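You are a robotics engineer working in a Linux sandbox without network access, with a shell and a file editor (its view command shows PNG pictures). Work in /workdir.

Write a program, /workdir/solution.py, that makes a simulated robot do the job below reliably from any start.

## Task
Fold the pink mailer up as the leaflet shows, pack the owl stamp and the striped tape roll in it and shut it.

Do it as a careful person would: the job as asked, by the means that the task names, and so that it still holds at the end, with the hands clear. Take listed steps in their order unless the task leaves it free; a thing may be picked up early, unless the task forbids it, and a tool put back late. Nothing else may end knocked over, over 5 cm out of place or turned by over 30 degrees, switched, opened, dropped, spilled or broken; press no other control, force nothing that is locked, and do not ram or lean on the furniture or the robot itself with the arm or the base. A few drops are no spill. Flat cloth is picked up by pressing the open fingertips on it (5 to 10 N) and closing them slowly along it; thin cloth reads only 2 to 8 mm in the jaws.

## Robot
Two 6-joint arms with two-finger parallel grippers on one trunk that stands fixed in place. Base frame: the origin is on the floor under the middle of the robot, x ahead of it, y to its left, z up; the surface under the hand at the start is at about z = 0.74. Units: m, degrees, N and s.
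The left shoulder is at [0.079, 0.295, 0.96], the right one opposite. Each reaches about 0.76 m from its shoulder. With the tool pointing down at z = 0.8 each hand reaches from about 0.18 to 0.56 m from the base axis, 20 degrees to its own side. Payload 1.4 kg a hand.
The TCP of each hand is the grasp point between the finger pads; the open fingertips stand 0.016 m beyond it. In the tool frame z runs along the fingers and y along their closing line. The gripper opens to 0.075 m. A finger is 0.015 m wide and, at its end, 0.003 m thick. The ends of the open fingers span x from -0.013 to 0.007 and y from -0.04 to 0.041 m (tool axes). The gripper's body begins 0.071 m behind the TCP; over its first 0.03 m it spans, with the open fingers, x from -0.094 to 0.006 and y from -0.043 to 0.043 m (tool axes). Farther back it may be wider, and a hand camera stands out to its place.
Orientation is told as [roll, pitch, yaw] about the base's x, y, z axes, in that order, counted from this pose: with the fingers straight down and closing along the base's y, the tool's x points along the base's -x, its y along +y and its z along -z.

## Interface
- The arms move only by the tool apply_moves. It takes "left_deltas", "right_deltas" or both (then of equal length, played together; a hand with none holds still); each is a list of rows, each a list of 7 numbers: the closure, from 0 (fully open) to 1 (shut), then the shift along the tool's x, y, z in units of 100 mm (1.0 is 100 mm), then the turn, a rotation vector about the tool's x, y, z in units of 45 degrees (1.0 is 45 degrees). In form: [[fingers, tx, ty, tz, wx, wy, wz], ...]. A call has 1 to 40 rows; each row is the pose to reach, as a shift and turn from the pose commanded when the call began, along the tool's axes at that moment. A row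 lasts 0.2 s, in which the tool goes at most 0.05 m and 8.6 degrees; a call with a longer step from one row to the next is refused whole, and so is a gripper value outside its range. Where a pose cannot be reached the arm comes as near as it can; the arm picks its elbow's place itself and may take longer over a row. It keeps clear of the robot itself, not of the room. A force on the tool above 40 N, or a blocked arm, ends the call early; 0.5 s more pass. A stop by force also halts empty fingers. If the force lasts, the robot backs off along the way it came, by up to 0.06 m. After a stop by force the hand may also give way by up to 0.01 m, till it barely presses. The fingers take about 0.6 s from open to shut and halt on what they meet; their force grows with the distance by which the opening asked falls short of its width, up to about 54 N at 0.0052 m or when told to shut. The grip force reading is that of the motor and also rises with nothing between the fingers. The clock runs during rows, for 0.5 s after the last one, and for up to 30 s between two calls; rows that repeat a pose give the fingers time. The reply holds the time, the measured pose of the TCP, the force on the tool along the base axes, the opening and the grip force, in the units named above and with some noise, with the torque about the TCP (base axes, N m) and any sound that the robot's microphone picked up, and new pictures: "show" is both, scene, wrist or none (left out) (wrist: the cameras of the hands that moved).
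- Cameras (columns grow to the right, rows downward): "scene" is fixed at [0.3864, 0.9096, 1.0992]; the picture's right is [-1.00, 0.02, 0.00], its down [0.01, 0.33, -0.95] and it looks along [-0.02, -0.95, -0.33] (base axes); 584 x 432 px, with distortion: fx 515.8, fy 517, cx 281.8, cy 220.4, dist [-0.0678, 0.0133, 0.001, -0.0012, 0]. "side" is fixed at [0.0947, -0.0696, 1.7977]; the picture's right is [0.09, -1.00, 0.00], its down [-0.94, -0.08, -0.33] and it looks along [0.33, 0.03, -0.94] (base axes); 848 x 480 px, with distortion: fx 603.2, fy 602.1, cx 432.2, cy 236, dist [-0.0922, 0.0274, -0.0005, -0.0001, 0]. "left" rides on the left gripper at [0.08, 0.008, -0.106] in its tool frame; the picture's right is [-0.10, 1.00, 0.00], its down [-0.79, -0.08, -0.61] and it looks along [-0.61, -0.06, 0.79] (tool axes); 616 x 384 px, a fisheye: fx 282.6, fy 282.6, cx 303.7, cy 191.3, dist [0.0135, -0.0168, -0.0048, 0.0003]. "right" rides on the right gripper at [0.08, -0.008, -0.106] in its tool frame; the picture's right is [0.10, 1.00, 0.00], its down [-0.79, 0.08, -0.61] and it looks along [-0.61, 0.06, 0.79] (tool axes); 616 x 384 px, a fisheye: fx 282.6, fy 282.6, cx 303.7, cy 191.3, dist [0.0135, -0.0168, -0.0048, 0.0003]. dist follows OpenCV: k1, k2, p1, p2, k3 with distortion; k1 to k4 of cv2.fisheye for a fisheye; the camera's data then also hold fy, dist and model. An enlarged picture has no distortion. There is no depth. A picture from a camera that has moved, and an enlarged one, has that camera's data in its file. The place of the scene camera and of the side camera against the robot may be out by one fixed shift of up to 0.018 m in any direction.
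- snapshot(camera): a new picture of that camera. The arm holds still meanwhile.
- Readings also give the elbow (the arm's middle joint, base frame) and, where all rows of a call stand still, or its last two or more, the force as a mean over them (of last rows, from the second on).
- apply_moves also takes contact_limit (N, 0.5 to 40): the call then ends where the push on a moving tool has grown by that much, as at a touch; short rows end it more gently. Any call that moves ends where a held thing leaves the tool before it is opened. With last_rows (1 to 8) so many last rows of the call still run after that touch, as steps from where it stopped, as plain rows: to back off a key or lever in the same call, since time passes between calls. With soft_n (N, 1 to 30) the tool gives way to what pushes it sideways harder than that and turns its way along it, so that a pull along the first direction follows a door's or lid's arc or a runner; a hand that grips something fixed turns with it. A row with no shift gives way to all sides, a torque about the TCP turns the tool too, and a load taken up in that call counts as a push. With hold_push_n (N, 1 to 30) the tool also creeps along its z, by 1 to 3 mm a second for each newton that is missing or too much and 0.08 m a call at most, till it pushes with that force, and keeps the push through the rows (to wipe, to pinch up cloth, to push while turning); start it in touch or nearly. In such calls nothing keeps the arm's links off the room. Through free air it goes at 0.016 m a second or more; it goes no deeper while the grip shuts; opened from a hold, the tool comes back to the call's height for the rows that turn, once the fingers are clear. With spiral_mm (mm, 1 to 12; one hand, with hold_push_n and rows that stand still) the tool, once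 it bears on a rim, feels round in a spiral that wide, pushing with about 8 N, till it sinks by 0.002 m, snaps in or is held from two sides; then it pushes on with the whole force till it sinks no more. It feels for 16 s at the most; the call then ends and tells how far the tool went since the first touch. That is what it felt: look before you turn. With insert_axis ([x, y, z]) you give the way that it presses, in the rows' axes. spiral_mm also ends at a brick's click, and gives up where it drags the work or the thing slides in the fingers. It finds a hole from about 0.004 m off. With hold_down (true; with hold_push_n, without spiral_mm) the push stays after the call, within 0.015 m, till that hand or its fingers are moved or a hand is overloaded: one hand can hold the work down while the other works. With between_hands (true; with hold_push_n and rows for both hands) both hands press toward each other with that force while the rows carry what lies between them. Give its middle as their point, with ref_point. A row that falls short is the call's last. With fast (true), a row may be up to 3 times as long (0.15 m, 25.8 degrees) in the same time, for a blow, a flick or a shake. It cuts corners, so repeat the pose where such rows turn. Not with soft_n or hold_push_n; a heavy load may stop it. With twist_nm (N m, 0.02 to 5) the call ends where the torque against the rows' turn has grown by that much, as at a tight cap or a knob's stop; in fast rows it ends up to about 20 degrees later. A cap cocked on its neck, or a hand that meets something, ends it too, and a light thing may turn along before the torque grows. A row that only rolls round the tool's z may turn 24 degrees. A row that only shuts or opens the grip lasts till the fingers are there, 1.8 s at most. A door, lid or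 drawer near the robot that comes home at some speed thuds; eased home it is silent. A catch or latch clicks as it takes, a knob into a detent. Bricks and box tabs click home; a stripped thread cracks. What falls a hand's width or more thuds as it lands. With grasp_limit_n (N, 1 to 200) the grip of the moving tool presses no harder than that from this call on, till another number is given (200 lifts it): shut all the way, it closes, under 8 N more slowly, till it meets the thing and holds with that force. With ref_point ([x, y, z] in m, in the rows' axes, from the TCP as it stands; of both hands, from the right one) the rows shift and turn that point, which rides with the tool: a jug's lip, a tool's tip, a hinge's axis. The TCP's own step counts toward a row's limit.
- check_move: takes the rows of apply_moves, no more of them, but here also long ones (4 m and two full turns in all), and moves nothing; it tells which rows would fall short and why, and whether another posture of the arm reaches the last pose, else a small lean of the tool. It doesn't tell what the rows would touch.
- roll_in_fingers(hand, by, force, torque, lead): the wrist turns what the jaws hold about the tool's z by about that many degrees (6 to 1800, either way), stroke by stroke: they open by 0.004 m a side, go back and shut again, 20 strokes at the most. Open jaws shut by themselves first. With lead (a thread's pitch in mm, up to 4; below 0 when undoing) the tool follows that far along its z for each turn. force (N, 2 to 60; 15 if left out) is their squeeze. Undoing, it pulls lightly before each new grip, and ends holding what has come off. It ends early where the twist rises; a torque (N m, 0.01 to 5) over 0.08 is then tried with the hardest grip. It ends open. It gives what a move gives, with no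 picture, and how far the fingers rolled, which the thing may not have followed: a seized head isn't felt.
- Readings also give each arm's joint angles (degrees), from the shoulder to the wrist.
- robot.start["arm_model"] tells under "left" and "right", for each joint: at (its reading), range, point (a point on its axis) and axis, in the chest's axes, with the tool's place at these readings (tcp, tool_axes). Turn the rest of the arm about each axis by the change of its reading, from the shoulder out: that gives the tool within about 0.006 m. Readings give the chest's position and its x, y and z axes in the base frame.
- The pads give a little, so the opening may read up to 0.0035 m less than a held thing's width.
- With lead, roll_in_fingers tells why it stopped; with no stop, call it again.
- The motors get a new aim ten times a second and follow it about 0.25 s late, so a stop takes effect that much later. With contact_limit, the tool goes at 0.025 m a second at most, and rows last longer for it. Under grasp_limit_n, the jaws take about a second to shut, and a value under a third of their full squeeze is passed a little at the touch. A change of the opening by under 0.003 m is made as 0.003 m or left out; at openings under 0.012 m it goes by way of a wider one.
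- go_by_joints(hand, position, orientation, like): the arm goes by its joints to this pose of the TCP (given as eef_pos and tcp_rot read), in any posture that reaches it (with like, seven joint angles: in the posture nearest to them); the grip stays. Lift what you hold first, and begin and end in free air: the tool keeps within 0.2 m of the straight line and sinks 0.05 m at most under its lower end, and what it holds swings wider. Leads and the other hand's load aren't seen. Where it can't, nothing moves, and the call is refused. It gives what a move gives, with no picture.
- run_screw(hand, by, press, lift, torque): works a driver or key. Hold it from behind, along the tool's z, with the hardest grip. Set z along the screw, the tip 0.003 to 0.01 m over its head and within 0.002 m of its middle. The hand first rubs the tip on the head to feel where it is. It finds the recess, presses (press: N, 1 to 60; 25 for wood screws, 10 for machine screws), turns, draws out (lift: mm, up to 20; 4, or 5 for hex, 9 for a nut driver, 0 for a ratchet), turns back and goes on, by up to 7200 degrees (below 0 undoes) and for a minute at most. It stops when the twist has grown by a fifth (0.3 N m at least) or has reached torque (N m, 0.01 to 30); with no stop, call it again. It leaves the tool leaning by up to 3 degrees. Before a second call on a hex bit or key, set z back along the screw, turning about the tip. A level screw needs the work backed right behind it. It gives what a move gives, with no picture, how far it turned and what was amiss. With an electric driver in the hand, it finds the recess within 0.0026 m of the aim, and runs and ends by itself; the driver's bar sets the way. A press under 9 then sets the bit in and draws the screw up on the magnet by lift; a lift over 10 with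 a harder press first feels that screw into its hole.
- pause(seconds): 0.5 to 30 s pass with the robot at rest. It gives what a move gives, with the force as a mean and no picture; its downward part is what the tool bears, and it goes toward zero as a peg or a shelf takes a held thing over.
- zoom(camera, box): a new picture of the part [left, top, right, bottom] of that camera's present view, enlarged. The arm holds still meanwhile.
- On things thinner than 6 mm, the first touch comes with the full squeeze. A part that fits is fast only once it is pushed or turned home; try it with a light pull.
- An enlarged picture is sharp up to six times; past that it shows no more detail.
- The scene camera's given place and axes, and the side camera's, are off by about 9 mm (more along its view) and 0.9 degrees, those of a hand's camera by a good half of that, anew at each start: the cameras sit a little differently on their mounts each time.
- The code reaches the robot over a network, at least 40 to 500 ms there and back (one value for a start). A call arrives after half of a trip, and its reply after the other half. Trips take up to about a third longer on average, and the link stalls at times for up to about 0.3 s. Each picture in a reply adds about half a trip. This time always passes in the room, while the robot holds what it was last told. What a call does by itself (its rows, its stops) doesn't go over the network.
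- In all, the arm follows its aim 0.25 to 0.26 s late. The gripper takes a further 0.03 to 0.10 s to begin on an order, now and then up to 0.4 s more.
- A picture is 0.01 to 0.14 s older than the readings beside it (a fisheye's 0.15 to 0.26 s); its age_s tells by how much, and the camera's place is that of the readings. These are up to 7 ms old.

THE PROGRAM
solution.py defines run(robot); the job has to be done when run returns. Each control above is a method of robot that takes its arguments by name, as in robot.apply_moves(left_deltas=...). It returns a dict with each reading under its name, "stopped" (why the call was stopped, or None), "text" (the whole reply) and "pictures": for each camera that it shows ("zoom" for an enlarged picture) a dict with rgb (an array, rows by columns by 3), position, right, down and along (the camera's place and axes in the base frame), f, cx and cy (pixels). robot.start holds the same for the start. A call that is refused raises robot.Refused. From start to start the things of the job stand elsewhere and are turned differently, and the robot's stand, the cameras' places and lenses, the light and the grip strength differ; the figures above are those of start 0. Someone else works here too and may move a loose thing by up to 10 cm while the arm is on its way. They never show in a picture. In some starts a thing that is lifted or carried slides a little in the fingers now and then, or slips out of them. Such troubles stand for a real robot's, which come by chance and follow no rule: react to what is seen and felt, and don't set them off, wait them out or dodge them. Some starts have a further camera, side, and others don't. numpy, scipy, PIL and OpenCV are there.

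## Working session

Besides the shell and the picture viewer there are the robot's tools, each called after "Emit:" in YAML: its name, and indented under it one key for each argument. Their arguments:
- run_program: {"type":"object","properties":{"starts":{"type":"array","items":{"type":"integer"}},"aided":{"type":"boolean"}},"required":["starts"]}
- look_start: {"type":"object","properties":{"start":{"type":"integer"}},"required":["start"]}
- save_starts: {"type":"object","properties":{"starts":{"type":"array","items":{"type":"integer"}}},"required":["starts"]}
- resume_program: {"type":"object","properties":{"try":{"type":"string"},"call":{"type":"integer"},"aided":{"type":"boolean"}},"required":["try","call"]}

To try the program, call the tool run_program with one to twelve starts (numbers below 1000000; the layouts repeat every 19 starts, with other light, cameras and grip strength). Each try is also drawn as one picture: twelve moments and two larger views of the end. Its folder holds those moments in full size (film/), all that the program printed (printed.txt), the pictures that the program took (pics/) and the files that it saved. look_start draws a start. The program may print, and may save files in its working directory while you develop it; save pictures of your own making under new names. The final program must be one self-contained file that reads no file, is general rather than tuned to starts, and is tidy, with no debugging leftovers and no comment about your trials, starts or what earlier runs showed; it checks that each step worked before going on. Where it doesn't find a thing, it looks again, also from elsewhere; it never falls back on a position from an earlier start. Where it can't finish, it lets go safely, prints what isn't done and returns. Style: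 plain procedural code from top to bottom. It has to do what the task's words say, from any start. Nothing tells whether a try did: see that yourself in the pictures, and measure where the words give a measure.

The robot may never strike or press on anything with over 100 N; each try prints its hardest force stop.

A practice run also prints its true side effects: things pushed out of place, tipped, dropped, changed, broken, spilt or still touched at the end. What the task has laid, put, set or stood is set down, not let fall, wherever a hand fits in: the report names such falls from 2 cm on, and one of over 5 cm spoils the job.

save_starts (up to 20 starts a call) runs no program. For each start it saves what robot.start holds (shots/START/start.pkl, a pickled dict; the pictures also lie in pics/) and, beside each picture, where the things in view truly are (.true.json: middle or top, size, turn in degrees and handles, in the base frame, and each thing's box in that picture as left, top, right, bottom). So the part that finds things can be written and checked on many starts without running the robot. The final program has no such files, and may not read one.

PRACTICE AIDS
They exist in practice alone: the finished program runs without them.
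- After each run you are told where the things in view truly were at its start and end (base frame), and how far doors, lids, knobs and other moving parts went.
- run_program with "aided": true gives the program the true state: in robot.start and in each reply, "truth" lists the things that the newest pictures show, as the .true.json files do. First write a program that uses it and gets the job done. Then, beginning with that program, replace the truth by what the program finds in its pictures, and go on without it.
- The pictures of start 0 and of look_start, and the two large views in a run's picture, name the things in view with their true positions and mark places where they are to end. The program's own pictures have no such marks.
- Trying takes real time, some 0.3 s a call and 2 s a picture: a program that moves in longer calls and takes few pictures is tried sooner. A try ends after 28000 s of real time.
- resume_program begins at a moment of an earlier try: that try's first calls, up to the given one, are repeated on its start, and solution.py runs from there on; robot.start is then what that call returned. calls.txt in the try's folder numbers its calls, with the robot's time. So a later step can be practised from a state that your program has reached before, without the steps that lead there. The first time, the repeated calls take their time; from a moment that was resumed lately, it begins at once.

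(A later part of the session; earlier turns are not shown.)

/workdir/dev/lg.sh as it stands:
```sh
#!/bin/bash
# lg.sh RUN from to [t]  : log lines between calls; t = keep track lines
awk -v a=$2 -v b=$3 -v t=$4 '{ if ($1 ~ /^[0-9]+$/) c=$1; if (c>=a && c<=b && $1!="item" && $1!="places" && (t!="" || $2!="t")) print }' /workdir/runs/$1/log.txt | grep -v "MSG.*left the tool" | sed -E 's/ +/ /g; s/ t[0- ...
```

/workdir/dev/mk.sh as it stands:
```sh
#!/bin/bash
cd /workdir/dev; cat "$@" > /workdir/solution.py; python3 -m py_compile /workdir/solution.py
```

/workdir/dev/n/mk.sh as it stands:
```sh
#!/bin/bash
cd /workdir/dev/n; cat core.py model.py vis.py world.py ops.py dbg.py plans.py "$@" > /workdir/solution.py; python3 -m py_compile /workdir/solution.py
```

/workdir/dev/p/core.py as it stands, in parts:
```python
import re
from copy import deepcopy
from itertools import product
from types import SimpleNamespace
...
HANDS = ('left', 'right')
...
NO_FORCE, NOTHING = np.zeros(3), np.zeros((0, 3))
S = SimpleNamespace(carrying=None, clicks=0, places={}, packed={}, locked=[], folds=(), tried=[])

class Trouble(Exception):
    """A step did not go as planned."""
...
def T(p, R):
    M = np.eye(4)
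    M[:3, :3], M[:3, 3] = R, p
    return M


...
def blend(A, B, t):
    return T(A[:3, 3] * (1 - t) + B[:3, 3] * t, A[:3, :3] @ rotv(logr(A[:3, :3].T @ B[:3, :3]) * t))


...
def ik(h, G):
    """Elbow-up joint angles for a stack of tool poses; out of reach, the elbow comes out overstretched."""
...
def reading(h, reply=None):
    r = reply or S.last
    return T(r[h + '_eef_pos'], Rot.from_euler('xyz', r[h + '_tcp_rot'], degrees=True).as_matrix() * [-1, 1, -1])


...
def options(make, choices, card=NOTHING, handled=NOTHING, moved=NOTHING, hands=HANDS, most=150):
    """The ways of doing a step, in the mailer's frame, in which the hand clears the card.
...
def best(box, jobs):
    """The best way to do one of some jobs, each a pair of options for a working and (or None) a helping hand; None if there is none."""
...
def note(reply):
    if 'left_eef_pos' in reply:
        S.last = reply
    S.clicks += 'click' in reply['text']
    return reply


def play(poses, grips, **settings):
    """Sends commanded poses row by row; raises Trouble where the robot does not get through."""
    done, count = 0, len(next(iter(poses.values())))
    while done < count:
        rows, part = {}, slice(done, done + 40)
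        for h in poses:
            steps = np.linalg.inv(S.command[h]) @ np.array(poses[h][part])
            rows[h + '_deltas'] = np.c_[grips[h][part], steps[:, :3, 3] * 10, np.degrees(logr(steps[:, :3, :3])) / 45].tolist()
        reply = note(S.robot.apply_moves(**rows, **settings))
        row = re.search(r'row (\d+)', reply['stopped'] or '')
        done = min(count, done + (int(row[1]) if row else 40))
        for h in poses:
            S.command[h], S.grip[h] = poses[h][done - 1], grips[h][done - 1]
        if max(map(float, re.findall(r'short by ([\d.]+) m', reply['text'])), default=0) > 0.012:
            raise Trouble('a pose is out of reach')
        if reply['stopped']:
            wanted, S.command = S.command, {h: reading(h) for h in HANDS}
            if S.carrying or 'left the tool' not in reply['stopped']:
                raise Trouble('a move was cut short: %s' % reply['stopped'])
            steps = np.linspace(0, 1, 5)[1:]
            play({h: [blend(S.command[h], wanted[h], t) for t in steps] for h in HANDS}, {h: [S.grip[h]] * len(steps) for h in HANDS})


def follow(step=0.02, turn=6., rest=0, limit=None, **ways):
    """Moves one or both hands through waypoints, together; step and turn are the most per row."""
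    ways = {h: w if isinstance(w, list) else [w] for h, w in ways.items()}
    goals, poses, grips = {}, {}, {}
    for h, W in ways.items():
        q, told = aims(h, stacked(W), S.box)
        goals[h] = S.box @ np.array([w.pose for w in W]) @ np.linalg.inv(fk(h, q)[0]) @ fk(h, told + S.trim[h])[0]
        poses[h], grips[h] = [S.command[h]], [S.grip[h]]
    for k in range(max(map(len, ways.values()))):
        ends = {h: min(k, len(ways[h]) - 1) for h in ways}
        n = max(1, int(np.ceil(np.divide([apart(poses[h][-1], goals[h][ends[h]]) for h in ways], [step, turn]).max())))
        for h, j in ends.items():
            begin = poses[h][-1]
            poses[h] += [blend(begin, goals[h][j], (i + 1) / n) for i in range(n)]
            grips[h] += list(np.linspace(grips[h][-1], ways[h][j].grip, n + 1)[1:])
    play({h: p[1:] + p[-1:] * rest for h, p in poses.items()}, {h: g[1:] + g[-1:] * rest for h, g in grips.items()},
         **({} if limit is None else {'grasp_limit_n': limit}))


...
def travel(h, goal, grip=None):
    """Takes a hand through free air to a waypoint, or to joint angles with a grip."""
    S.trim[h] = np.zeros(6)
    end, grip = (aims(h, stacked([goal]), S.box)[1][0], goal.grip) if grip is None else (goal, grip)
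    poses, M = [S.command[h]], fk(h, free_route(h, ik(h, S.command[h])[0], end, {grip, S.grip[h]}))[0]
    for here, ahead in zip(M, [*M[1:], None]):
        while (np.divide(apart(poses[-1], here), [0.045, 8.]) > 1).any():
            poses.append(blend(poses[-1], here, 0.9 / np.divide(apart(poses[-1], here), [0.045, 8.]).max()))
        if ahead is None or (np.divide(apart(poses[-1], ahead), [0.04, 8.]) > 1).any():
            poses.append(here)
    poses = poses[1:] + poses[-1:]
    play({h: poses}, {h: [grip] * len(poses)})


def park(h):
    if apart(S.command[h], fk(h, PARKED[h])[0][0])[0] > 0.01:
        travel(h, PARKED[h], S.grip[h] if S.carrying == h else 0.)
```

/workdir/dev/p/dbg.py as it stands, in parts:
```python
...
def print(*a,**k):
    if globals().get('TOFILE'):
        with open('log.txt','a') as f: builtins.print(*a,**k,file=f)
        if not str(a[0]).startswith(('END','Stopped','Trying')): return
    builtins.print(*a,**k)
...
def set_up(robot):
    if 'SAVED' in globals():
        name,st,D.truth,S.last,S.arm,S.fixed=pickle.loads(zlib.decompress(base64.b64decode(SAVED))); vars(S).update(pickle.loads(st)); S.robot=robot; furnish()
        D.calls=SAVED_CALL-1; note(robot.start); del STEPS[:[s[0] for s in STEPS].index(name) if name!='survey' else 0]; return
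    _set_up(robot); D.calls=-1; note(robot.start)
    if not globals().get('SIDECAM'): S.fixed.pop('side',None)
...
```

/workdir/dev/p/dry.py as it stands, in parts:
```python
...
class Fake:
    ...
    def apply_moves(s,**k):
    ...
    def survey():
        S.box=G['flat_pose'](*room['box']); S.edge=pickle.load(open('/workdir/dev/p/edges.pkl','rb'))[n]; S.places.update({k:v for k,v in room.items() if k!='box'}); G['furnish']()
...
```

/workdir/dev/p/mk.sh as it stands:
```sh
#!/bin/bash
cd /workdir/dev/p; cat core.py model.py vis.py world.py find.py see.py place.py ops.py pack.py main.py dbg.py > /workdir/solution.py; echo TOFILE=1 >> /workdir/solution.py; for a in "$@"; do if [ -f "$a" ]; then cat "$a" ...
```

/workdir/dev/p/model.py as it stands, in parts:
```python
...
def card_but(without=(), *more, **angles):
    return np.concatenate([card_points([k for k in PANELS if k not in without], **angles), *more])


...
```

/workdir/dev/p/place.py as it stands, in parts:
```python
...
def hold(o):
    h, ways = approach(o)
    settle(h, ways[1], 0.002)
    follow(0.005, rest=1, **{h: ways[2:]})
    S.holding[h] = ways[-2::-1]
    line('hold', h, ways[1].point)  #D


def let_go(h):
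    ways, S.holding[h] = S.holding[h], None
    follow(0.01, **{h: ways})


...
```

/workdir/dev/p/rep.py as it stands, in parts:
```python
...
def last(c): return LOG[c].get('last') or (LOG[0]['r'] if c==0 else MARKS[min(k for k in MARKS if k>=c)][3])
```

View /workdir/m.png

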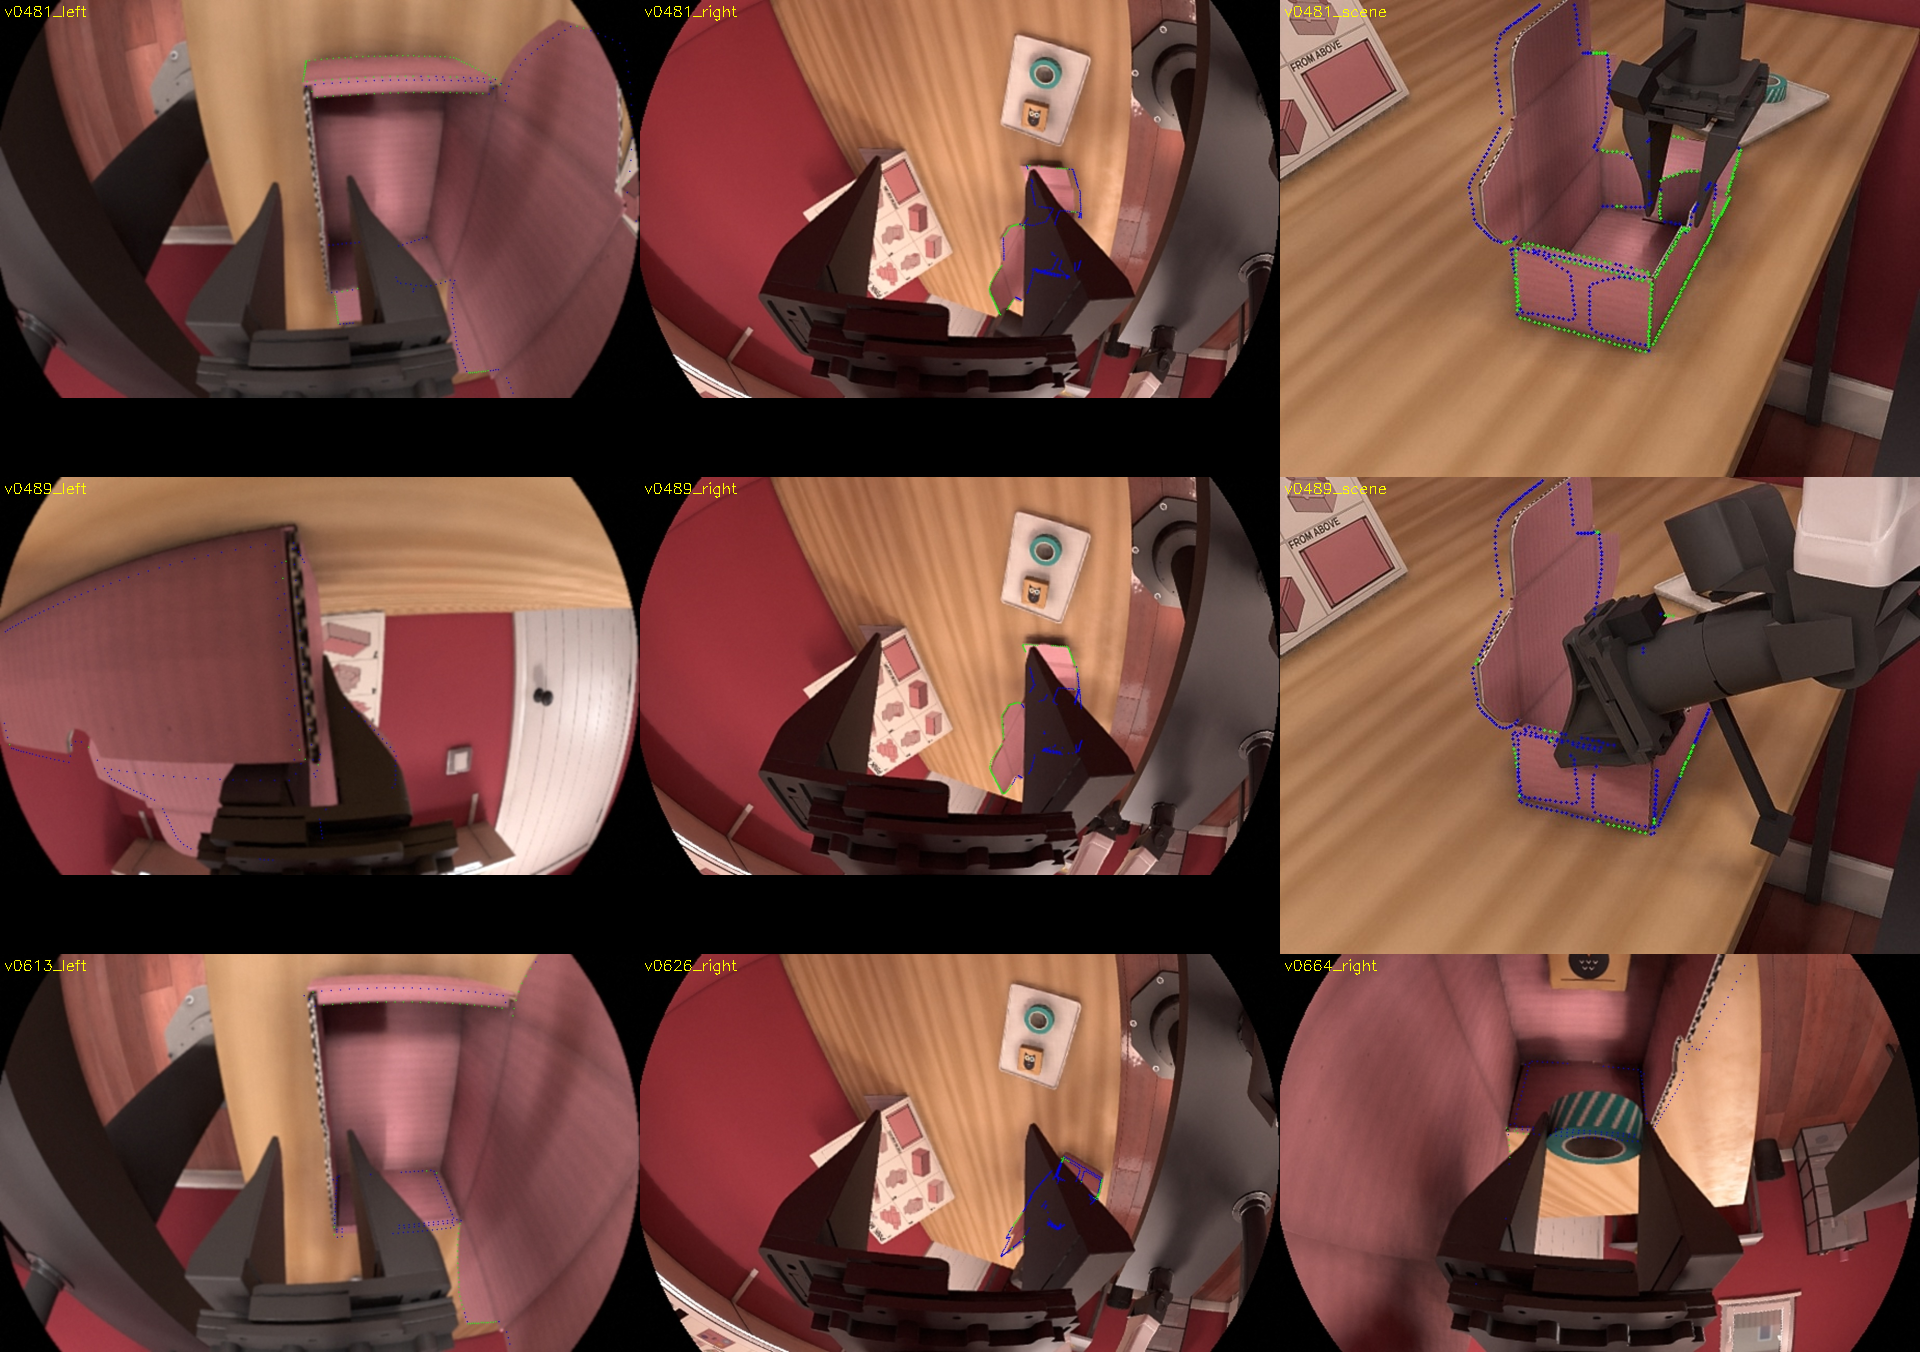

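```bash
cd /workdir; for s in 4 0 18; do echo "=== $s"; a=$(grep -B1 -m1 "side_ways" runs/056_start$s/log.txt | head -1 | cut -d' ' -f1); b=$(grep -m1 TROUBLE runs/056_start$s/log.txt | cut -d' ' -f1); W=150 dev/lg.sh 056_start$s $((a-1)) $((b+8)) t | sed -E 's/ box [0-9,.-]+//' | awk 'NR<=4 || NR>14'; done
```

```text
=== 4
367 see r0.94/0.96 sc0.99/0.99 l0.97/0.96 e[8 -2 -1] lbe:92/87.8
 go left room 26/25 cost 4 [-19 39 114 14 50 -22] side_ways left 0 -1 -30 30
369 see l0.96/0.96 e[9 -2 -1] lbe:92/87.8
372 t [-217 0 16] l[-217 0.7 14.2] F[0.5 0.6 -0.7] o0.0 g34
383 t [-89 0 79] l[-88.6 0.9 81.8] F[1.5 1.2 -3.4] o9.9 g0 low=84.5 lwt=4.9 liw=26.3
384 t [-84 0 78] l[-80 -2.7 76.6] F[2.8 0.4 -4.3] o13.7 g0 lbe=90.8 low=90.5 lwt=9.9 liw=29.3
385 t [-79 0 77] l[-76.3 -3.4 74.3] F[3.4 0 -7.1] o19.3 g0 lfe=94.7 lbe=91.5 lwt=21.2 liw=36.8 rbe=78.8
386 t [-76 0 75] l[-76.1 -3.2 72.2] F[1.6 0.1 -8.1] o22.5 g0 lfe=95.2 lwt=30
387 t [-73 0 72] l[-76.9 -3.1 69.6] F[0.1 0.6 -9.2] o25.6 g2 lfe=93.4 lbe=90.9 lwt=42.6
388 t [-72 0 68] l[-74.7 -3 66] F[-0.7 0.8 -9.2] o25.6 g0 lfe=92.7 lwt=64.5 liw=34.5
389 t [-71 0 64] l[-75.1 -3 63.4] F[0.1 1.6 -9.9] o21.6 g0 lbe=90 low=89.6 lwt=78.8 liw=33.8
390 t [-72 0 60] l[-71.2 -1.3 58.7] F[0.1 1.3 -7.7] o18.9 g1 lbe=89.4 low=87.9 lwt=84.7 liw=40
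391 t [-73 0 56] l[-72.6 -0.9 58.2] F[0.2 2.6 -8.6] o17.2 g3 liw=45.8
392 t [-70 0 60] l[-70.4 0.2 57.1] F[0.1 0.8 -4.7] o22.1 g0 lwt=84 liw=41.1
393 t [-68 0 67] l[-68.8 0.7 63.5] F[-0.3 0 -0.6] o31.3 g1 lbe=87.9 low=83.3 lwt=74.9 liw=32.6
394 t [-51 0 68] l[-53.7 2.4 67.6] F[0.1 0 0.3] o48.1 g0 low=83.9 lwt=68 liw=29.4
395 t [-35 0 72] l[-34.4 4.3 74.7] F[-0.1 -0.3 1] o65.1 g0 low=82.3 lwt=63.8 liw=27.8
396 t [-33 0 56] l[-31.7 3.4 61.1] F[0 0.7 -2.3] o61.9 g0 low=83.4 lwt=71.9 liw=31.8
397 t [-36 0 40] l[-34.5 1.5 41.5] F[-0.3 0.2 -1.9] o55.0 g0 bw=81.3 lbe=88.9 low=87.6 lwt=83 liw=37.5
398 t [-42 0 30] l[-40.3 2.1 33.2] F[-0.2 0.7 -3.3] o48.3 g1 lbe=91.3 low=88.7 lwt=83.5 liw=47.7
399 t [-50 0 21] l[-48.8 3.6 24.1] F[-0.3 0.7 -3.2] o39.9 g1 lbe=93.5 low=90 lwt=82.4 liw=62.6
400 t [-59 0 15] l[-60.1 4.8 18.6] F[-0.3 1 -4.1] o31.9 g1 lbe=92.8 lwt=79.8 liw=78.9
401 scrape [-64 0 14] g1.0 l[-64.4 4.6 16.9] F[0.4 0.2 -2.4] o26.9 g1 lwt=78.4 liw=85.5
402 scrape [-69 0 13] g1.0 l[-68.9 5.3 16.9] F[0.2 0.1 -2] o22.5 g1 lfe=90 lbe=89.3 low=89.1 lwt=74.7 liw=93.7 rbe=79.3
403 scrape [-75 0 13] g0.5 l[-73.4 6.5 17.1] F[0 0.2 -2.3] o15.5 g0 lfe=89.4 lwt=71.3 liw=102.8
405 scrape [-81 0 13] g2.9 l[-76.6 9.2 18.3] F[-0.4 -0.1 -2] o10.3 g3 low=89.9 lwt=69.3 liw=109.6
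406 slide 9.8 4 g3.7 l[-80.9 8.8 12.3] F[-0.3 0 -4.9] o10.3 g4
409 slide 9.8 7 g1.1 l[-82.3 0.9 4.9] F[0 -0.8 -4] o9.9 g1 lwt=72.8 liw=107.1
413 slide 9.4 4 g57.3 l[-82.4 1.3 21.7] F[0.1 5.1 -15.4] o8.4 g57 lbe=89.8 lwt=72.1 liw=108.1
414 slide 9.4 7 g56.9 l[-82.9 0.9 21.2] F[0 4.8 -18] o8.4 g57
415 slide 9.4 10 g57.0 l[-82.2 0.5 20.9] F[-0 4.5 -20.8] o8.4 g57
416 slide 9.4 13 g56.9 l[-82.9 0.3 20.7] F[-0 4.1 -23.7] o8.4 g57
420 slide 10.1 4 g0.3 l[-82.2 -5.9 9.5] F[-0 0.9 -3.1] o10.5 g0 lwt=74.7 liw=104.7
427 slide 9.0 4 g55.6 l[-81.9 0.7 21.9] F[-0.2 5.2 -15.3] o8.4 g56 fw=87.3 lwt=72.9 liw=107.3
428 slide 9.0 7 g55.8 l[-81.8 0.4 21.7] F[-0.1 4.8 -18.1] o8.4 g56
429 slide 9.0 10 g55.8 l[-81.8 0.2 21.2] F[-0.1 4.4 -20.6] o8.4 g56
430 slide 9.0 13 g56.0 l[-82.1 -0.1 20.9] F[-0.1 4.1 -23.4] o8.4 g56
434 see l0.90/0.85 sc0.93/0.94 e[7 -3 -1] fw:91/87.3 lwt:81/72.6 liw:99/106.5 liw=106.5 rfe=94.5
Trying again to lock the sides: the tab has not clicked
434 TROUBLE
441 see l?0.33/0.88 r0.93/0.81 sc0.90/0.97 e[10 -8 -0] bw:80/80.9 low:90/89.8 lwt:95/72.6 liw:104/106.5 [225 98 46 26] fw=91.2 rbe=
 move [0.375 0.104 -107.259] -> [0.389 0.116 -91.692] room 28 cost 14/7 n0 from 5 cost 15
 go left room 71/71 cost 0 [35 25 118 38 90 -72] carry_ways front wall -0.04 1 0
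=== 0
378 see r0.88/0.91 sc0.95/0.94 l0.97/0.97 e[4 3 -0] lbe:93/88.2
 go left room 32/32 cost 5 [-33 37 118 18 49 -30] side_ways left -0.014 -1 -30 30
380 see l0.94/0.94 e[3 3 -0] lbe:93/88.2
383 t [-217 -14 15] l[-223.3 -13.3 13.4] F[1.2 0.7 -1.3] o0.0 g42
394 t [-89 -14 79] l[-88.2 -13.8 81.4] F[1.1 0.8 -2.6] o9.7 g0 low=84.4 lwt=4.9 liw=25.3
395 t [-84 -14 78] l[-78.8 -16.1 76.4] F[2 -0.5 -2.4] o14.7 g0 lbe=90.5 low=90.5 lwt=10.5 liw=29
396 t [-79 -14 77] l[-77.6 -16.9 75.3] F[3.2 -0 -6.6] o20.3 g0 lfe=92.1 lbe=91.1 lwt=14.6 liw=34.9 rfe=93.8
397 t [-76 -14 75] l[-76.1 -17 73.4] F[1.8 0.5 -8.3] o23.5 g0 lfe=92.6 lwt=25 liw=36.1
398 t [-73 -14 72] l[-76.7 -16.8 70.3] F[0 1.1 -9.6] o26.5 g1 lbe=90.6 lwt=39.7
399 t [-72 -14 68] l[-74.4 -16.6 66.1] F[-0.8 1.2 -9.2] o26.5 g1 lfe=91.9 lwt=68.2 liw=31.9
400 t [-71 -14 64] l[-70.8 -17.6 58.7] F[-1.5 -1 -3.8] o21.0 g1 lfe=90.7 lbe=89.2 low=88.7 lwt=86.4 liw=38.4
401 t [-72 -14 60] l[-71.7 -17.2 58.6] F[-1.2 0 -4.3] o21.0 g1
402 t [-73 -14 56] l[-71.9 -17.1 57.5] F[-0.9 1.8 -5.9] o16.8 g6 low=88.1 lwt=87.1 liw=47.7
403 t [-70 -14 60] l[-69.7 -16.4 57.5] F[-0.9 0.4 -2.5] o22.0 g1 liw=38.5
404 t [-68 -14 67] l[-72.1 -12.2 65.5] F[-0.4 0.3 -0.1] o30.5 g0 lbe=87.5 low=77.4 lwt=75.7 liw=31.1
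405 t [-51 -14 68] l[-55.3 -8.3 69.4] F[-0.1 -0 0.7] o49.0 g0 low=80 lwt=69.7 liw=28.5
406 t [-35 -14 72] l[-33.8 -6.1 76.4] F[-0.4 -1 1.8] o65.8 g0 lwt=65.3 liw=26.9
407 t [-33 -14 56] l[-32.8 -8.3 61.3] F[0 0.1 -1.8] o62.8 g0 lwt=74.7 liw=31.6
408 t [-36 -14 40] l[-34.6 -10 45] F[-0.2 1.1 -5] o57.0 g0 lbe=94.7 low=85.7 lwt=65.9 liw=53.5
409 t [-42 -14 30] l[-39.5 -14.7 28.2] F[-0.5 -0.6 -0.7] o48.5 g1 lbe=89 low=87.9 lwt=82.9 liw=52.5
410 t [-50 -14 21] l[-47.9 -14.4 21.9] F[-0.7 0.1 -1.8] o41.5 g0 lbe=89.9 low=88.9 lwt=85.6 liw=60.1
411 t [-59 -14 15] l[-60.2 -15 16] F[-0.6 1.3 -3.8] o31.5 g0 lwt=84.2 liw=76.7 rfe=94.3
412 scrape [-64 -14 14] g0.4 l[-63.9 -13.4 15.2] F[-0.2 1 -2.9] o27.5 g0 lfe=89.8 lbe=89.2 lwt=80.8 liw=83.6
413 scrape [-69 -14 13] g3.0 l[-67.7 -12.3 15.2] F[-0.3 1 -2.6] o19.5 g3 low=89.9 lwt=75.8 liw=94
414 scrape [-75 -14 13] g4.6 l[-72.2 -11.4 15.5] F[-0.6 1.4 -3.4] o14.7 g5 lfe=90.7 lbe=89.9 lwt=70.2 liw=103.5
420 scrape [-81 -14 13] g0.8 l[-79.2 -8.1 16.4] F[-0.2 0.2 -1.9] o9.7 g1 lfe=89.5 lwt=71.6 liw=108.4 rfe=92.3 rbe=77.6
423 slide 9.8 4 g1.7 l[-84 -11.4 17.8] F[0.1 0.2 -4.4] o9.5 g2 lwt=77.3 liw=102.9
429 slide 9.4 4 g2.7 l[-84.2 -10.7 18] F[0 0.4 -4.5] o9.5 g3 lwt=78.6 liw=101.6
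433 slide 10.1 4 g40.9 l[-84.2 -14.2 17.3] F[0 2.2 -7.7] o8.8 g41 lbe=89.4
437 slide 9.0 4 g3.4 l[-83.7 -13.9 17.2] F[0 1.3 -6.1] o9.5 g3 fw=89.3 rfe=92.9
441 see l0.91/0.91 sc0.93/0.92 e[3 1 -1] lwt:81/77.9 lwt=77.9
Trying again to lock the sides: the tab has not clicked
441 TROUBLE
448 see l0.97/0.88 r0.80/0.83 sc0.81/0.95 e[3 -1 0] bw:81/81.5 low:90/89.7 lwt:92/77.9 liw:104/101.3 rbe:79/76.1 [270 161 81 29] fw
 move [0.375 0.176 -100.891] -> [0.417 0.197 -77.214] room 21 cost 12/7 n83 from 14 cost 15
 go left room 77/77 cost 0 [24 18 129 32 90 -76] carry_ways front wall -0.04 1 0
=== 18
406 see l0.90/0.91 sc0.90/0.93 r0.75/0.79 e[-4 4 1]
 go right room 17/17 cost 4 [20 54 86 9 61 10] side_ways right 0 1 30 30
408 see r0.87/0.88 e[-4 5 1]
411 t [216 0 17] r[218.5 0.9 16.6] F[-0.9 0.5 -1.1] o0.0 g42 riw=16.1
422 t [89 0 79] r[86.7 1.6 83.3] F[-1.3 0.8 -2.5] o8.6 g0 row=83.5 rwt=5.4 riw=28.7
423 t [84 0 78] r[77.8 -1.8 77.2] F[-2.7 0.2 -4.1] o13.3 g0 row=90.5 rwt=8.6 riw=29.4
424 t [79 0 77] r[75 -2.5 73.8] F[-3.5 0.2 -7.5] o19.3 g0 rfe=92.5 rwt=16 riw=39.8
425 t [76 0 75] r[75.7 -2 72.7] F[-1.3 0.3 -8.7] o22.3 g0 rwt=21.5 riw=41.3
426 t [73 0 72] r[78.8 -0.9 69] F[0.2 0.3 -9.4] o25.6 g1 rwt=32.6
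427 t [72 0 68] r[78.4 -1 66.9] F[0.7 0.4 -9.9] o25.6 g1 lfe=97.2 rfe=91.7 row=88.7 rwt=43.3
428 t [71 0 64] r[76.9 -1.5 61.6] F[0.1 0.5 -9.3] o22.7 g0 rbe=96.9 row=87.3 rwt=74 riw=36.3
429 t [72 0 60] r[73 -1.3 60.5] F[-0.3 1 -8.7] o19.6 g0 rbe=97.4 row=90.4 rwt=79.5 riw=35.6
430 t [73 0 56] r[72.4 0.1 59.4] F[-0.4 1.7 -8] o16.7 g0 rbe=96.3 rwt=80.3 riw=36.6
431 t [70 0 60] r[69.3 1.2 55.7] F[-0.2 0.3 -5.7] o22.0 g1 rbe=91.8 row=88.7 rwt=81.5 riw=43.3
432 t [68 0 67] r[64.8 -0.3 57.1] F[1.4 -1.4 -0.5] o29.2 g1 rbe=88.7 row=87.1 rwt=80.4 riw=37.1
433 t [51 0 68] r[57.2 -1.8 63.2] F[0.5 -0.6 0.1] o48.4 g0 lfe=97.7 row=83.5 rwt=72.6 riw=32.9
434 t [35 0 72] r[37 -0.8 71.9] F[0 -0.4 0.8] o65.3 g0 row=84 rwt=63.4 riw=29
435 t [33 0 56] r[31.8 1 63.6] F[-0.2 0.5 -1.9] o62.5 g0 rwt=69.6 riw=31.3
436 t [36 0 40] r[33.9 0.6 43.9] F[-0.1 0.8 -2.7] o55.4 g0 bw=80.5 rbe=89.4 row=86.7 rwt=77.7 riw=40.3
437 t [42 0 30] r[39.4 1.3 34.5] F[0.2 1 -3] o49.5 g0 row=88.1 rwt=81.7 riw=46.3
438 t [50 0 21] r[47.7 3.7 27.1] F[0.1 1.3 -3.4] o40.9 g0 rbe=93.1 row=89.7 rwt=79.8 riw=61.4
439 t [59 0 15] r[57.6 5.4 21.4] F[0.3 0.8 -3.5] o31.0 g2 lfe=98.3 rbe=93.9 row=90.4 rwt=77.7 riw=78.5
440 scrape [64 0 14] g1.1 r[63.4 6.5 18.8] F[-0.4 -0.4 -1.6] o26.1 g1 rfe=92.2 rbe=93.4 rwt=76.6 riw=86.3
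441 scrape [69 0 13] g1.0 r[67.6 7 18.7] F[-0.3 -0.2 -1.3] o20.3 g1 lfe=99.2 rbe=92.9 rwt=75.9 riw=92.5
442 scrape [75 0 13] g3.0 r[72.2 8.2 19.8] F[-0.3 0.2 -1.8] o14.9 g3 rfe=91.7 rbe=91.8 rwt=70.3 riw=103.1
444 scrape [81 0 13] g1.2 r[77.4 9.4 19.7] F[0.2 -0.6 -1] o9.7 g1 lfe=99.7 rfe=89.5 rbe=89.7 rwt=68.7 riw=110.8
445 slide 9.8 4 g0.9 r[83.2 1.5 5.7] F[0.2 -0.2 -2.8] o9.7 g1 rwt=69.6 riw=110.3
449 slide 9.4 4 g7.2 r[83.2 2 18.9] F[-0.4 2.4 -7.4] o9.2 g7 rwt=68.5 riw=111.5
450 slide 9.4 7 g6.8 r[83.4 1.7 16.3] F[-0.3 1.6 -9.4] o9.2 g7
451 slide 9.4 10 g7.1 r[83.2 1.3 11.8] F[-0.2 0.8 -10.9] o9.2 g7 rwt=69.5 riw=110.5
455 slide 10.1 4 g3.2 r[82.7 2 15.5] F[-0.2 1.7 -6.1] o9.4 g3 lfe=100.3 rwt=68.8 riw=111.2
456 slide 10.1 7 g4.1 r[83 0.2 4.5] F[0.3 -0.3 -5.3] o9.4 g4 rwt=69.4 riw=110.6
460 slide 9.0 4 g4.9 r[82.1 0.5 17.3] F[-0.3 2.6 -7.4] o9.2 g5 rwt=68.5 riw=111.5
461 slide 9.0 7 g5.1 r[83.2 1 11] F[-0 0.9 -7.9] o9.2 g5 rwt=69.2 riw=110.8
465 see r0.61/0.63 sc0.86/0.85 e[-3 3 1] lfe:97/100.8 row:90/51.8 rwt:81/46.1 riw:99/66.6 lfe=100.8 rbe=88.4 row=51.8 rwt=46.1 riw=6
Trying again to lock the sides: the tab has not clicked
465 TROUBLE
472 see l?0.14/0.68 r?0.36/0.56 sc?0.98/0.88 e[-5 3 -0] bw:44/45 lfe:97/93 lbe:77/90.6 row:90/50.1 rwt:84/45.8 riw:100/66.2 [127 26 24 15]
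 go left room 19/19 cost 10 [7 25 120 20 94 20] raise_ways left back ear -1 28 88 87
```

```bash
cd /workdir/dev/p; python3 - <<'E'
def sub(f,a,b):
    s=open(f).read(); assert s.count(a)==1,(f,a,s.count(a)); open(f,'w').write(s.replace(a,b))
s=open('core.py').read()
a=s.index("        reply = note(S.robot.apply_moves(**rows, **settings))"); b=s.index("def follow(")
s=s[:a]+"""        reply = note(S.robot.apply_moves(**rows, **settings))
        cut = re.search(r'(?:stopped in|as the arm can:) rows? (\\d+)', reply['text'])
        done = min(count, done + (int(cut[1]) if cut else 40))
        for h in poses:
            S.command[h], S.grip[h] = poses[h][done - 1], grips[h][done - 1]
        if cut or reply['stopped']:
            S.adrift = set(HANDS)
        if max(map(float, re.findall(r'short by ([\\d.]+) m', reply['text'])), default=0) > 0.012:
            raise Trouble('a pose is out of reach')
        if reply['stopped']:
            wanted, S.command = S.command, {h: reading(h) for h in HANDS}
            if S.carrying or 'left the tool' not in reply['stopped']:
                raise Trouble('a move was cut short: %s' % reply['stopped'])
            steps = np.linspace(0, 1, 5)[1:]
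            play({h: [blend(S.command[h], wanted[h], t) for t in steps] for h in HANDS}, {h: [S.grip[h]] * len(steps) for h in HANDS})


def pin(h):
    \"\"\"A call that is cut short leaves the commanded pose known only roughly; this sets it outright, in free air.\"\"\"
    if h in S.adrift:
        angles = Rot.from_matrix(S.command[h][:3, :3] * [-1, 1, -1]).as_euler('xyz', degrees=True)
        with suppress(S.robot.Refused):
            note(S.robot.go_by_joints(hand=h, position=S.command[h][:3, 3].tolist(), orientation=angles.tolist(), like=list(S.last[h + '_joint angles'])))
            S.adrift.remove(h)


"""+s[b:]
open('core.py','w').write(s)
sub('core.py',"import re\n","import re\nfrom contextlib import suppress\n")
sub('core.py',"folds=(), tried=[])","folds=(), tried=[], adrift=set())")
sub('core.py',"""    S.trim[h] = np.zeros(6)
    end, grip""","""    pin(h)
    S.trim[h] = np.zeros(6)
    end, grip""")
E
cat > x2.py <<'E'
def off(h): return '%s dq %s dp %s'%(h[0],np.round(ik(h,S.command[h])[0]-ik(h,reading(h))[0],1),np.round((S.command[h]-reading(h))[:3,3]*1000))
def _run(robot):
    set_up(robot); survey(); print('parked',off('left'),off('right'))
    found=best(S.box,[(options(press_ways,product([0.06*V],[U],[0.6],(1,-1),[0],[15]),card_but(),hands=['left']),None)]); hold(found.worker); print('hold',off('left'))
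    h='right'; q=np.array([5,0,100,50,90,0.]); travel(h,q,0.); print('there',off(h))
    C=S.command[h]; P=[T(C[:3,3]+np.array([-0.012,0,-0.012])*k,C[:3,:3]) for k in range(1,21)]
    st=np.linalg.inv(C)@np.array(P); r=note(robot.apply_moves(right_deltas=np.c_[np.zeros(20),st[:,:3,3]*10,np.zeros((20,3))].tolist()))
    print(repr(r['text'][:600]),r['stopped']); print('moved',np.round((reading(h)-C)[:3,3]*1000))
    back=[[0,*(C[:3,:3].T@np.array([0.01,0,0.01])*k*10),0,0,0] for k in (1,2,3,4,5,6,6,6)]
    r=note(robot.apply_moves(right_deltas=back)); print('back 60',np.round((reading(h)-C)[:3,3]*1000))
    S.command[h]=T(reading(h)[:3,3]+[0.01,0,0.01],C[:3,:3]); S.adrift={h}; t=S.last['time_s']; pin(h); print(repr(S.last['text'][:300])); print('pinned',S.adrift,S.last['time_s']-t,off(h),off('left'),S.last['left_wrist_force'])
    S.adrift={h}; t=S.last['time_s']; pin(h); print('pinned again',S.adrift,S.last['time_s']-t,off(h))
    let_go('left'); print('let go',off('left')); park('left'); park('right'); print('parked',off('left'),off('right'))
E
./mk.sh x2.py
```

```text
(no output)
```

Emit:
run_program:
  starts: [4]
  aided: true

```text
start 4: the program ran to its end; ended at 42 s after 18 calls; force stops 0; side effects: none; picture: runs/057_start4/film.png
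truly, at the start (base frame, m): pink mailer middle [0.31, 0.173, 0.741], turned -79.0 degrees; owl stamp middle [0.464, -0.177, 0.753], turned -169.0 degrees; pink mailer inside top [0.314, 0.174, 0.743], turned -79.0 degrees; striped tape roll middle [0.473, -0.258, 0.753], turned 6.0 degrees; pink mailer back wall middle [0.391, 0.189, 0.741], turned to -0.0 degrees (shut 90.0, open 0.0); pink mailer left back ear middle [0.369, 0.294, 0.741], turned to 0.0 degrees (shut 90.0, open 0.0); pink mailer front wall middle [0.229, 0.157, 0.741], turned to 0.0 degrees (shut 90.0, open 0.0); pink mailer right back ear middle [0.411, 0.083, 0.741], turned to 0.0 degrees (shut 90.0, open 0.0); pink mailer left outer wall middle [0.287, 0.291, 0.741], turned to -0.0 degrees (shut 90.0, open 0.0); pink mailer lid middle [0.471, 0.205, 0.741], turned to -0.0 degrees (shut 90.0, open 0.0); pink mailer right outer wall middle [0.333, 0.055, 0.741], turned to -0.0 degrees (shut 90.0, open 0.0); pink mailer left wall top middle [0.28, 0.325, 0.741], turned to -0.0 degrees (shut 90.0, open 0.0); pink mailer left front ear middle [0.209, 0.263, 0.741], turned to -0.0 degrees (shut 90.0, open 0.0); pink mailer left lid wing middle [0.452, 0.303, 0.741], turned to 0.0 degrees (shut 90.0, open 0.0); pink mailer right front ear middle [0.251, 0.052, 0.741], turned to -0.0 degrees (shut 90.0, open 0.0); pink mailer right wall top middle [0.34, 0.021, 0.741], turned to -0.0 degrees (shut 90.0, open 0.0)
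truly, at the end (base frame, m): pink mailer middle [0.31, 0.173, 0.742], turned -79.0 degrees; owl stamp middle [0.464, -0.177, 0.753], turned -169.0 degrees; pink mailer inside top [0.314, 0.174, 0.743], turned -79.0 degrees; striped tape roll middle [0.473, -0.258, 0.753], turned 6.0 degrees; pink mailer left inner wall middle [0.273, 0.358, 0.742], turned to -0.0 degrees (shut 90.0, open 0.0); pink mailer left wall top middle [0.28, 0.325, 0.742], turned to -0.0 degrees (shut 90.0, open 0.0); pink mailer left outer wall middle [0.287, 0.291, 0.742], turned to 0.0 degrees (shut 90.0, open 0.0); order tray middle [0.468, -0.217, 0.744], turned -174.0 degrees; pink mailer left back ear middle [0.369, 0.294, 0.742], turned to 0.0 degrees (shut 90.0, open 0.0); pink mailer left front ear middle [0.209, 0.263, 0.742], turned to -0.0 degrees (shut 90.0, open 0.0)
truly, parts that move: pink mailer back wall turns from 90 (shut) to 0 (open) degrees: -0 at the start, -0 to -0 on the way, 0 at the end; pink mailer left back ear turns from 90 (shut) to 0 (open) degrees: 0 at the start, 0 to 0 on the way, 0 at the end; pink mailer front wall turns from 90 (shut) to 0 (open) degrees: 0 at the start, 0 to 0 on the way, -0 at the end; pink mailer right back ear turns from 90 (shut) to 0 (open) degrees: 0 at the start, 0 to 0 on the way, 0 at the end; pink mailer left outer wall turns from 90 (shut) to 0 (open) degrees: -0 at the start, -0 to -0 on the way, 0 at the end; pink mailer lid turns from 90 (shut) to 0 (open) degrees: -0 at the start, -0 to -0 on the way, -0 at the end; pink mailer right outer wall turns from 90 (shut) to 0 (open) degrees: -0 at the start, -0 to -0 on the way, 0 at the end; pink mailer left wall top turns from 90 (shut) to 0 (open) degrees: -0 at the start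, -0 to -0 on the way, -0 at the end
END cpu5 ['survey'] troubles 0
```

```bash
cd /workdir; tail -n 16 runs/057_start4/log.txt | cut -c1-700
```

```text
  go left room 86/0 cost 0 [17 38 107 35 90 28] press_ways [0 0.06 0] [1 0 0] 0.6 1 0 15
7 see l0.95/0.95 e[10 -2 1]   t17 box 310,173,-79,0
10 hold t22 l[-1.7 60.6 2.9] F[-0.6 -0.7 -16.1] o30.2 g0 box 310,173,-79,0
hold l dq [0.1 3.8 1.6 -3.5 1.9 -0.1] dp [-10 8 -28]
there r dq [0.1 -0 0.1 0 0.1 0.1] dp [-1 0 -1]
   MSG 12 ["right hand out of reach, approached as far as the arm can: row 13 (row 13: the arm would meet the robot's body"]
'time_s: 28.4\nleft_eef_pos: [0.3695, 0.1887, 0.7577]\nleft_tcp_rot: [2.7, 2.1, 13.8]\nleft_wrist_force: [1.7, -0.3, 16.5]\nleft_moment: [-0.03, -0.04, 0.03]\nleft_opening: 0.0302\nleft_grasp_force: 0.1\nleft_joint angles: [16.5, 40.0, 0.0, 104.9, 38.3, 91.3, 30.3]\nleft_elbow: [0.242, 0.246, 1.1622]\nright_eef_pos: [0.2664, -0.2702, 0.8638]\nright_tcp_rot: [0.2, -29.8, 5.2]\nright_wrist_force: [1.5, -1.2, 1.8]\nright_moment: [0.03, 0.04, 0.05]\nright_opening: 0.075\nright_grasp_force: 0.0\nright_joint angles: [8.8, -28.3, 0.0, 155.0, 23.5, 91.5, 3.1]\nright_elbow: [-0.0438, -0.3162, 1.1931]\nright hand out of ' None
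moved [-146 -1 -147]
back 60 [-88 -1 -88]
'time_s: 31.7\nleft_eef_pos: [0.3695, 0.1887, 0.7577]\nleft_tcp_rot: [2.7, 2.1, 13.8]\nleft_wrist_force: [1.1, -1.0, 15.5]\nleft_moment: [-0.04, -0.06, 0.02]\nleft_opening: 0.0302\nleft_grasp_force: 0.0\nleft_joint angles: [16.5, 40.0, 0.0, 104.9, 38.3, 91.3, 30.3]\nleft_elbow: [0.242, 0.246, 1.1622]\nright_e'
pinned set() 1.0 r dq [-0.2 0.1 -0.4 0.4 -0.4 -0.3] dp [0 -0 1] l dq [0.1 3.8 1.6 -3.5 1.9 -0.1] dp [-10 8 -28] [1.1, -1.0, 15.5]
pinned again set() 0.9000000000000021 r dq [-0.2 0.2 -0.3 0.3 -0.3 -0.2] dp [1 0 1]
let go l dq [0.1 -0.3 -0.2 0.2 0.4 0.1] dp [2 0 3]
parked l dq [-0.3 -0.5 0.4 -0 -0.4 -0.4] dp [-2 -0 -0] r dq [-0.1 -0.1 -0.5 0.5 -0.1 -0.3] dp [-1 -0 2]
END cpu5 ['survey'] troubles 0
18 MARK end t42 box 310,173,-79,0
```

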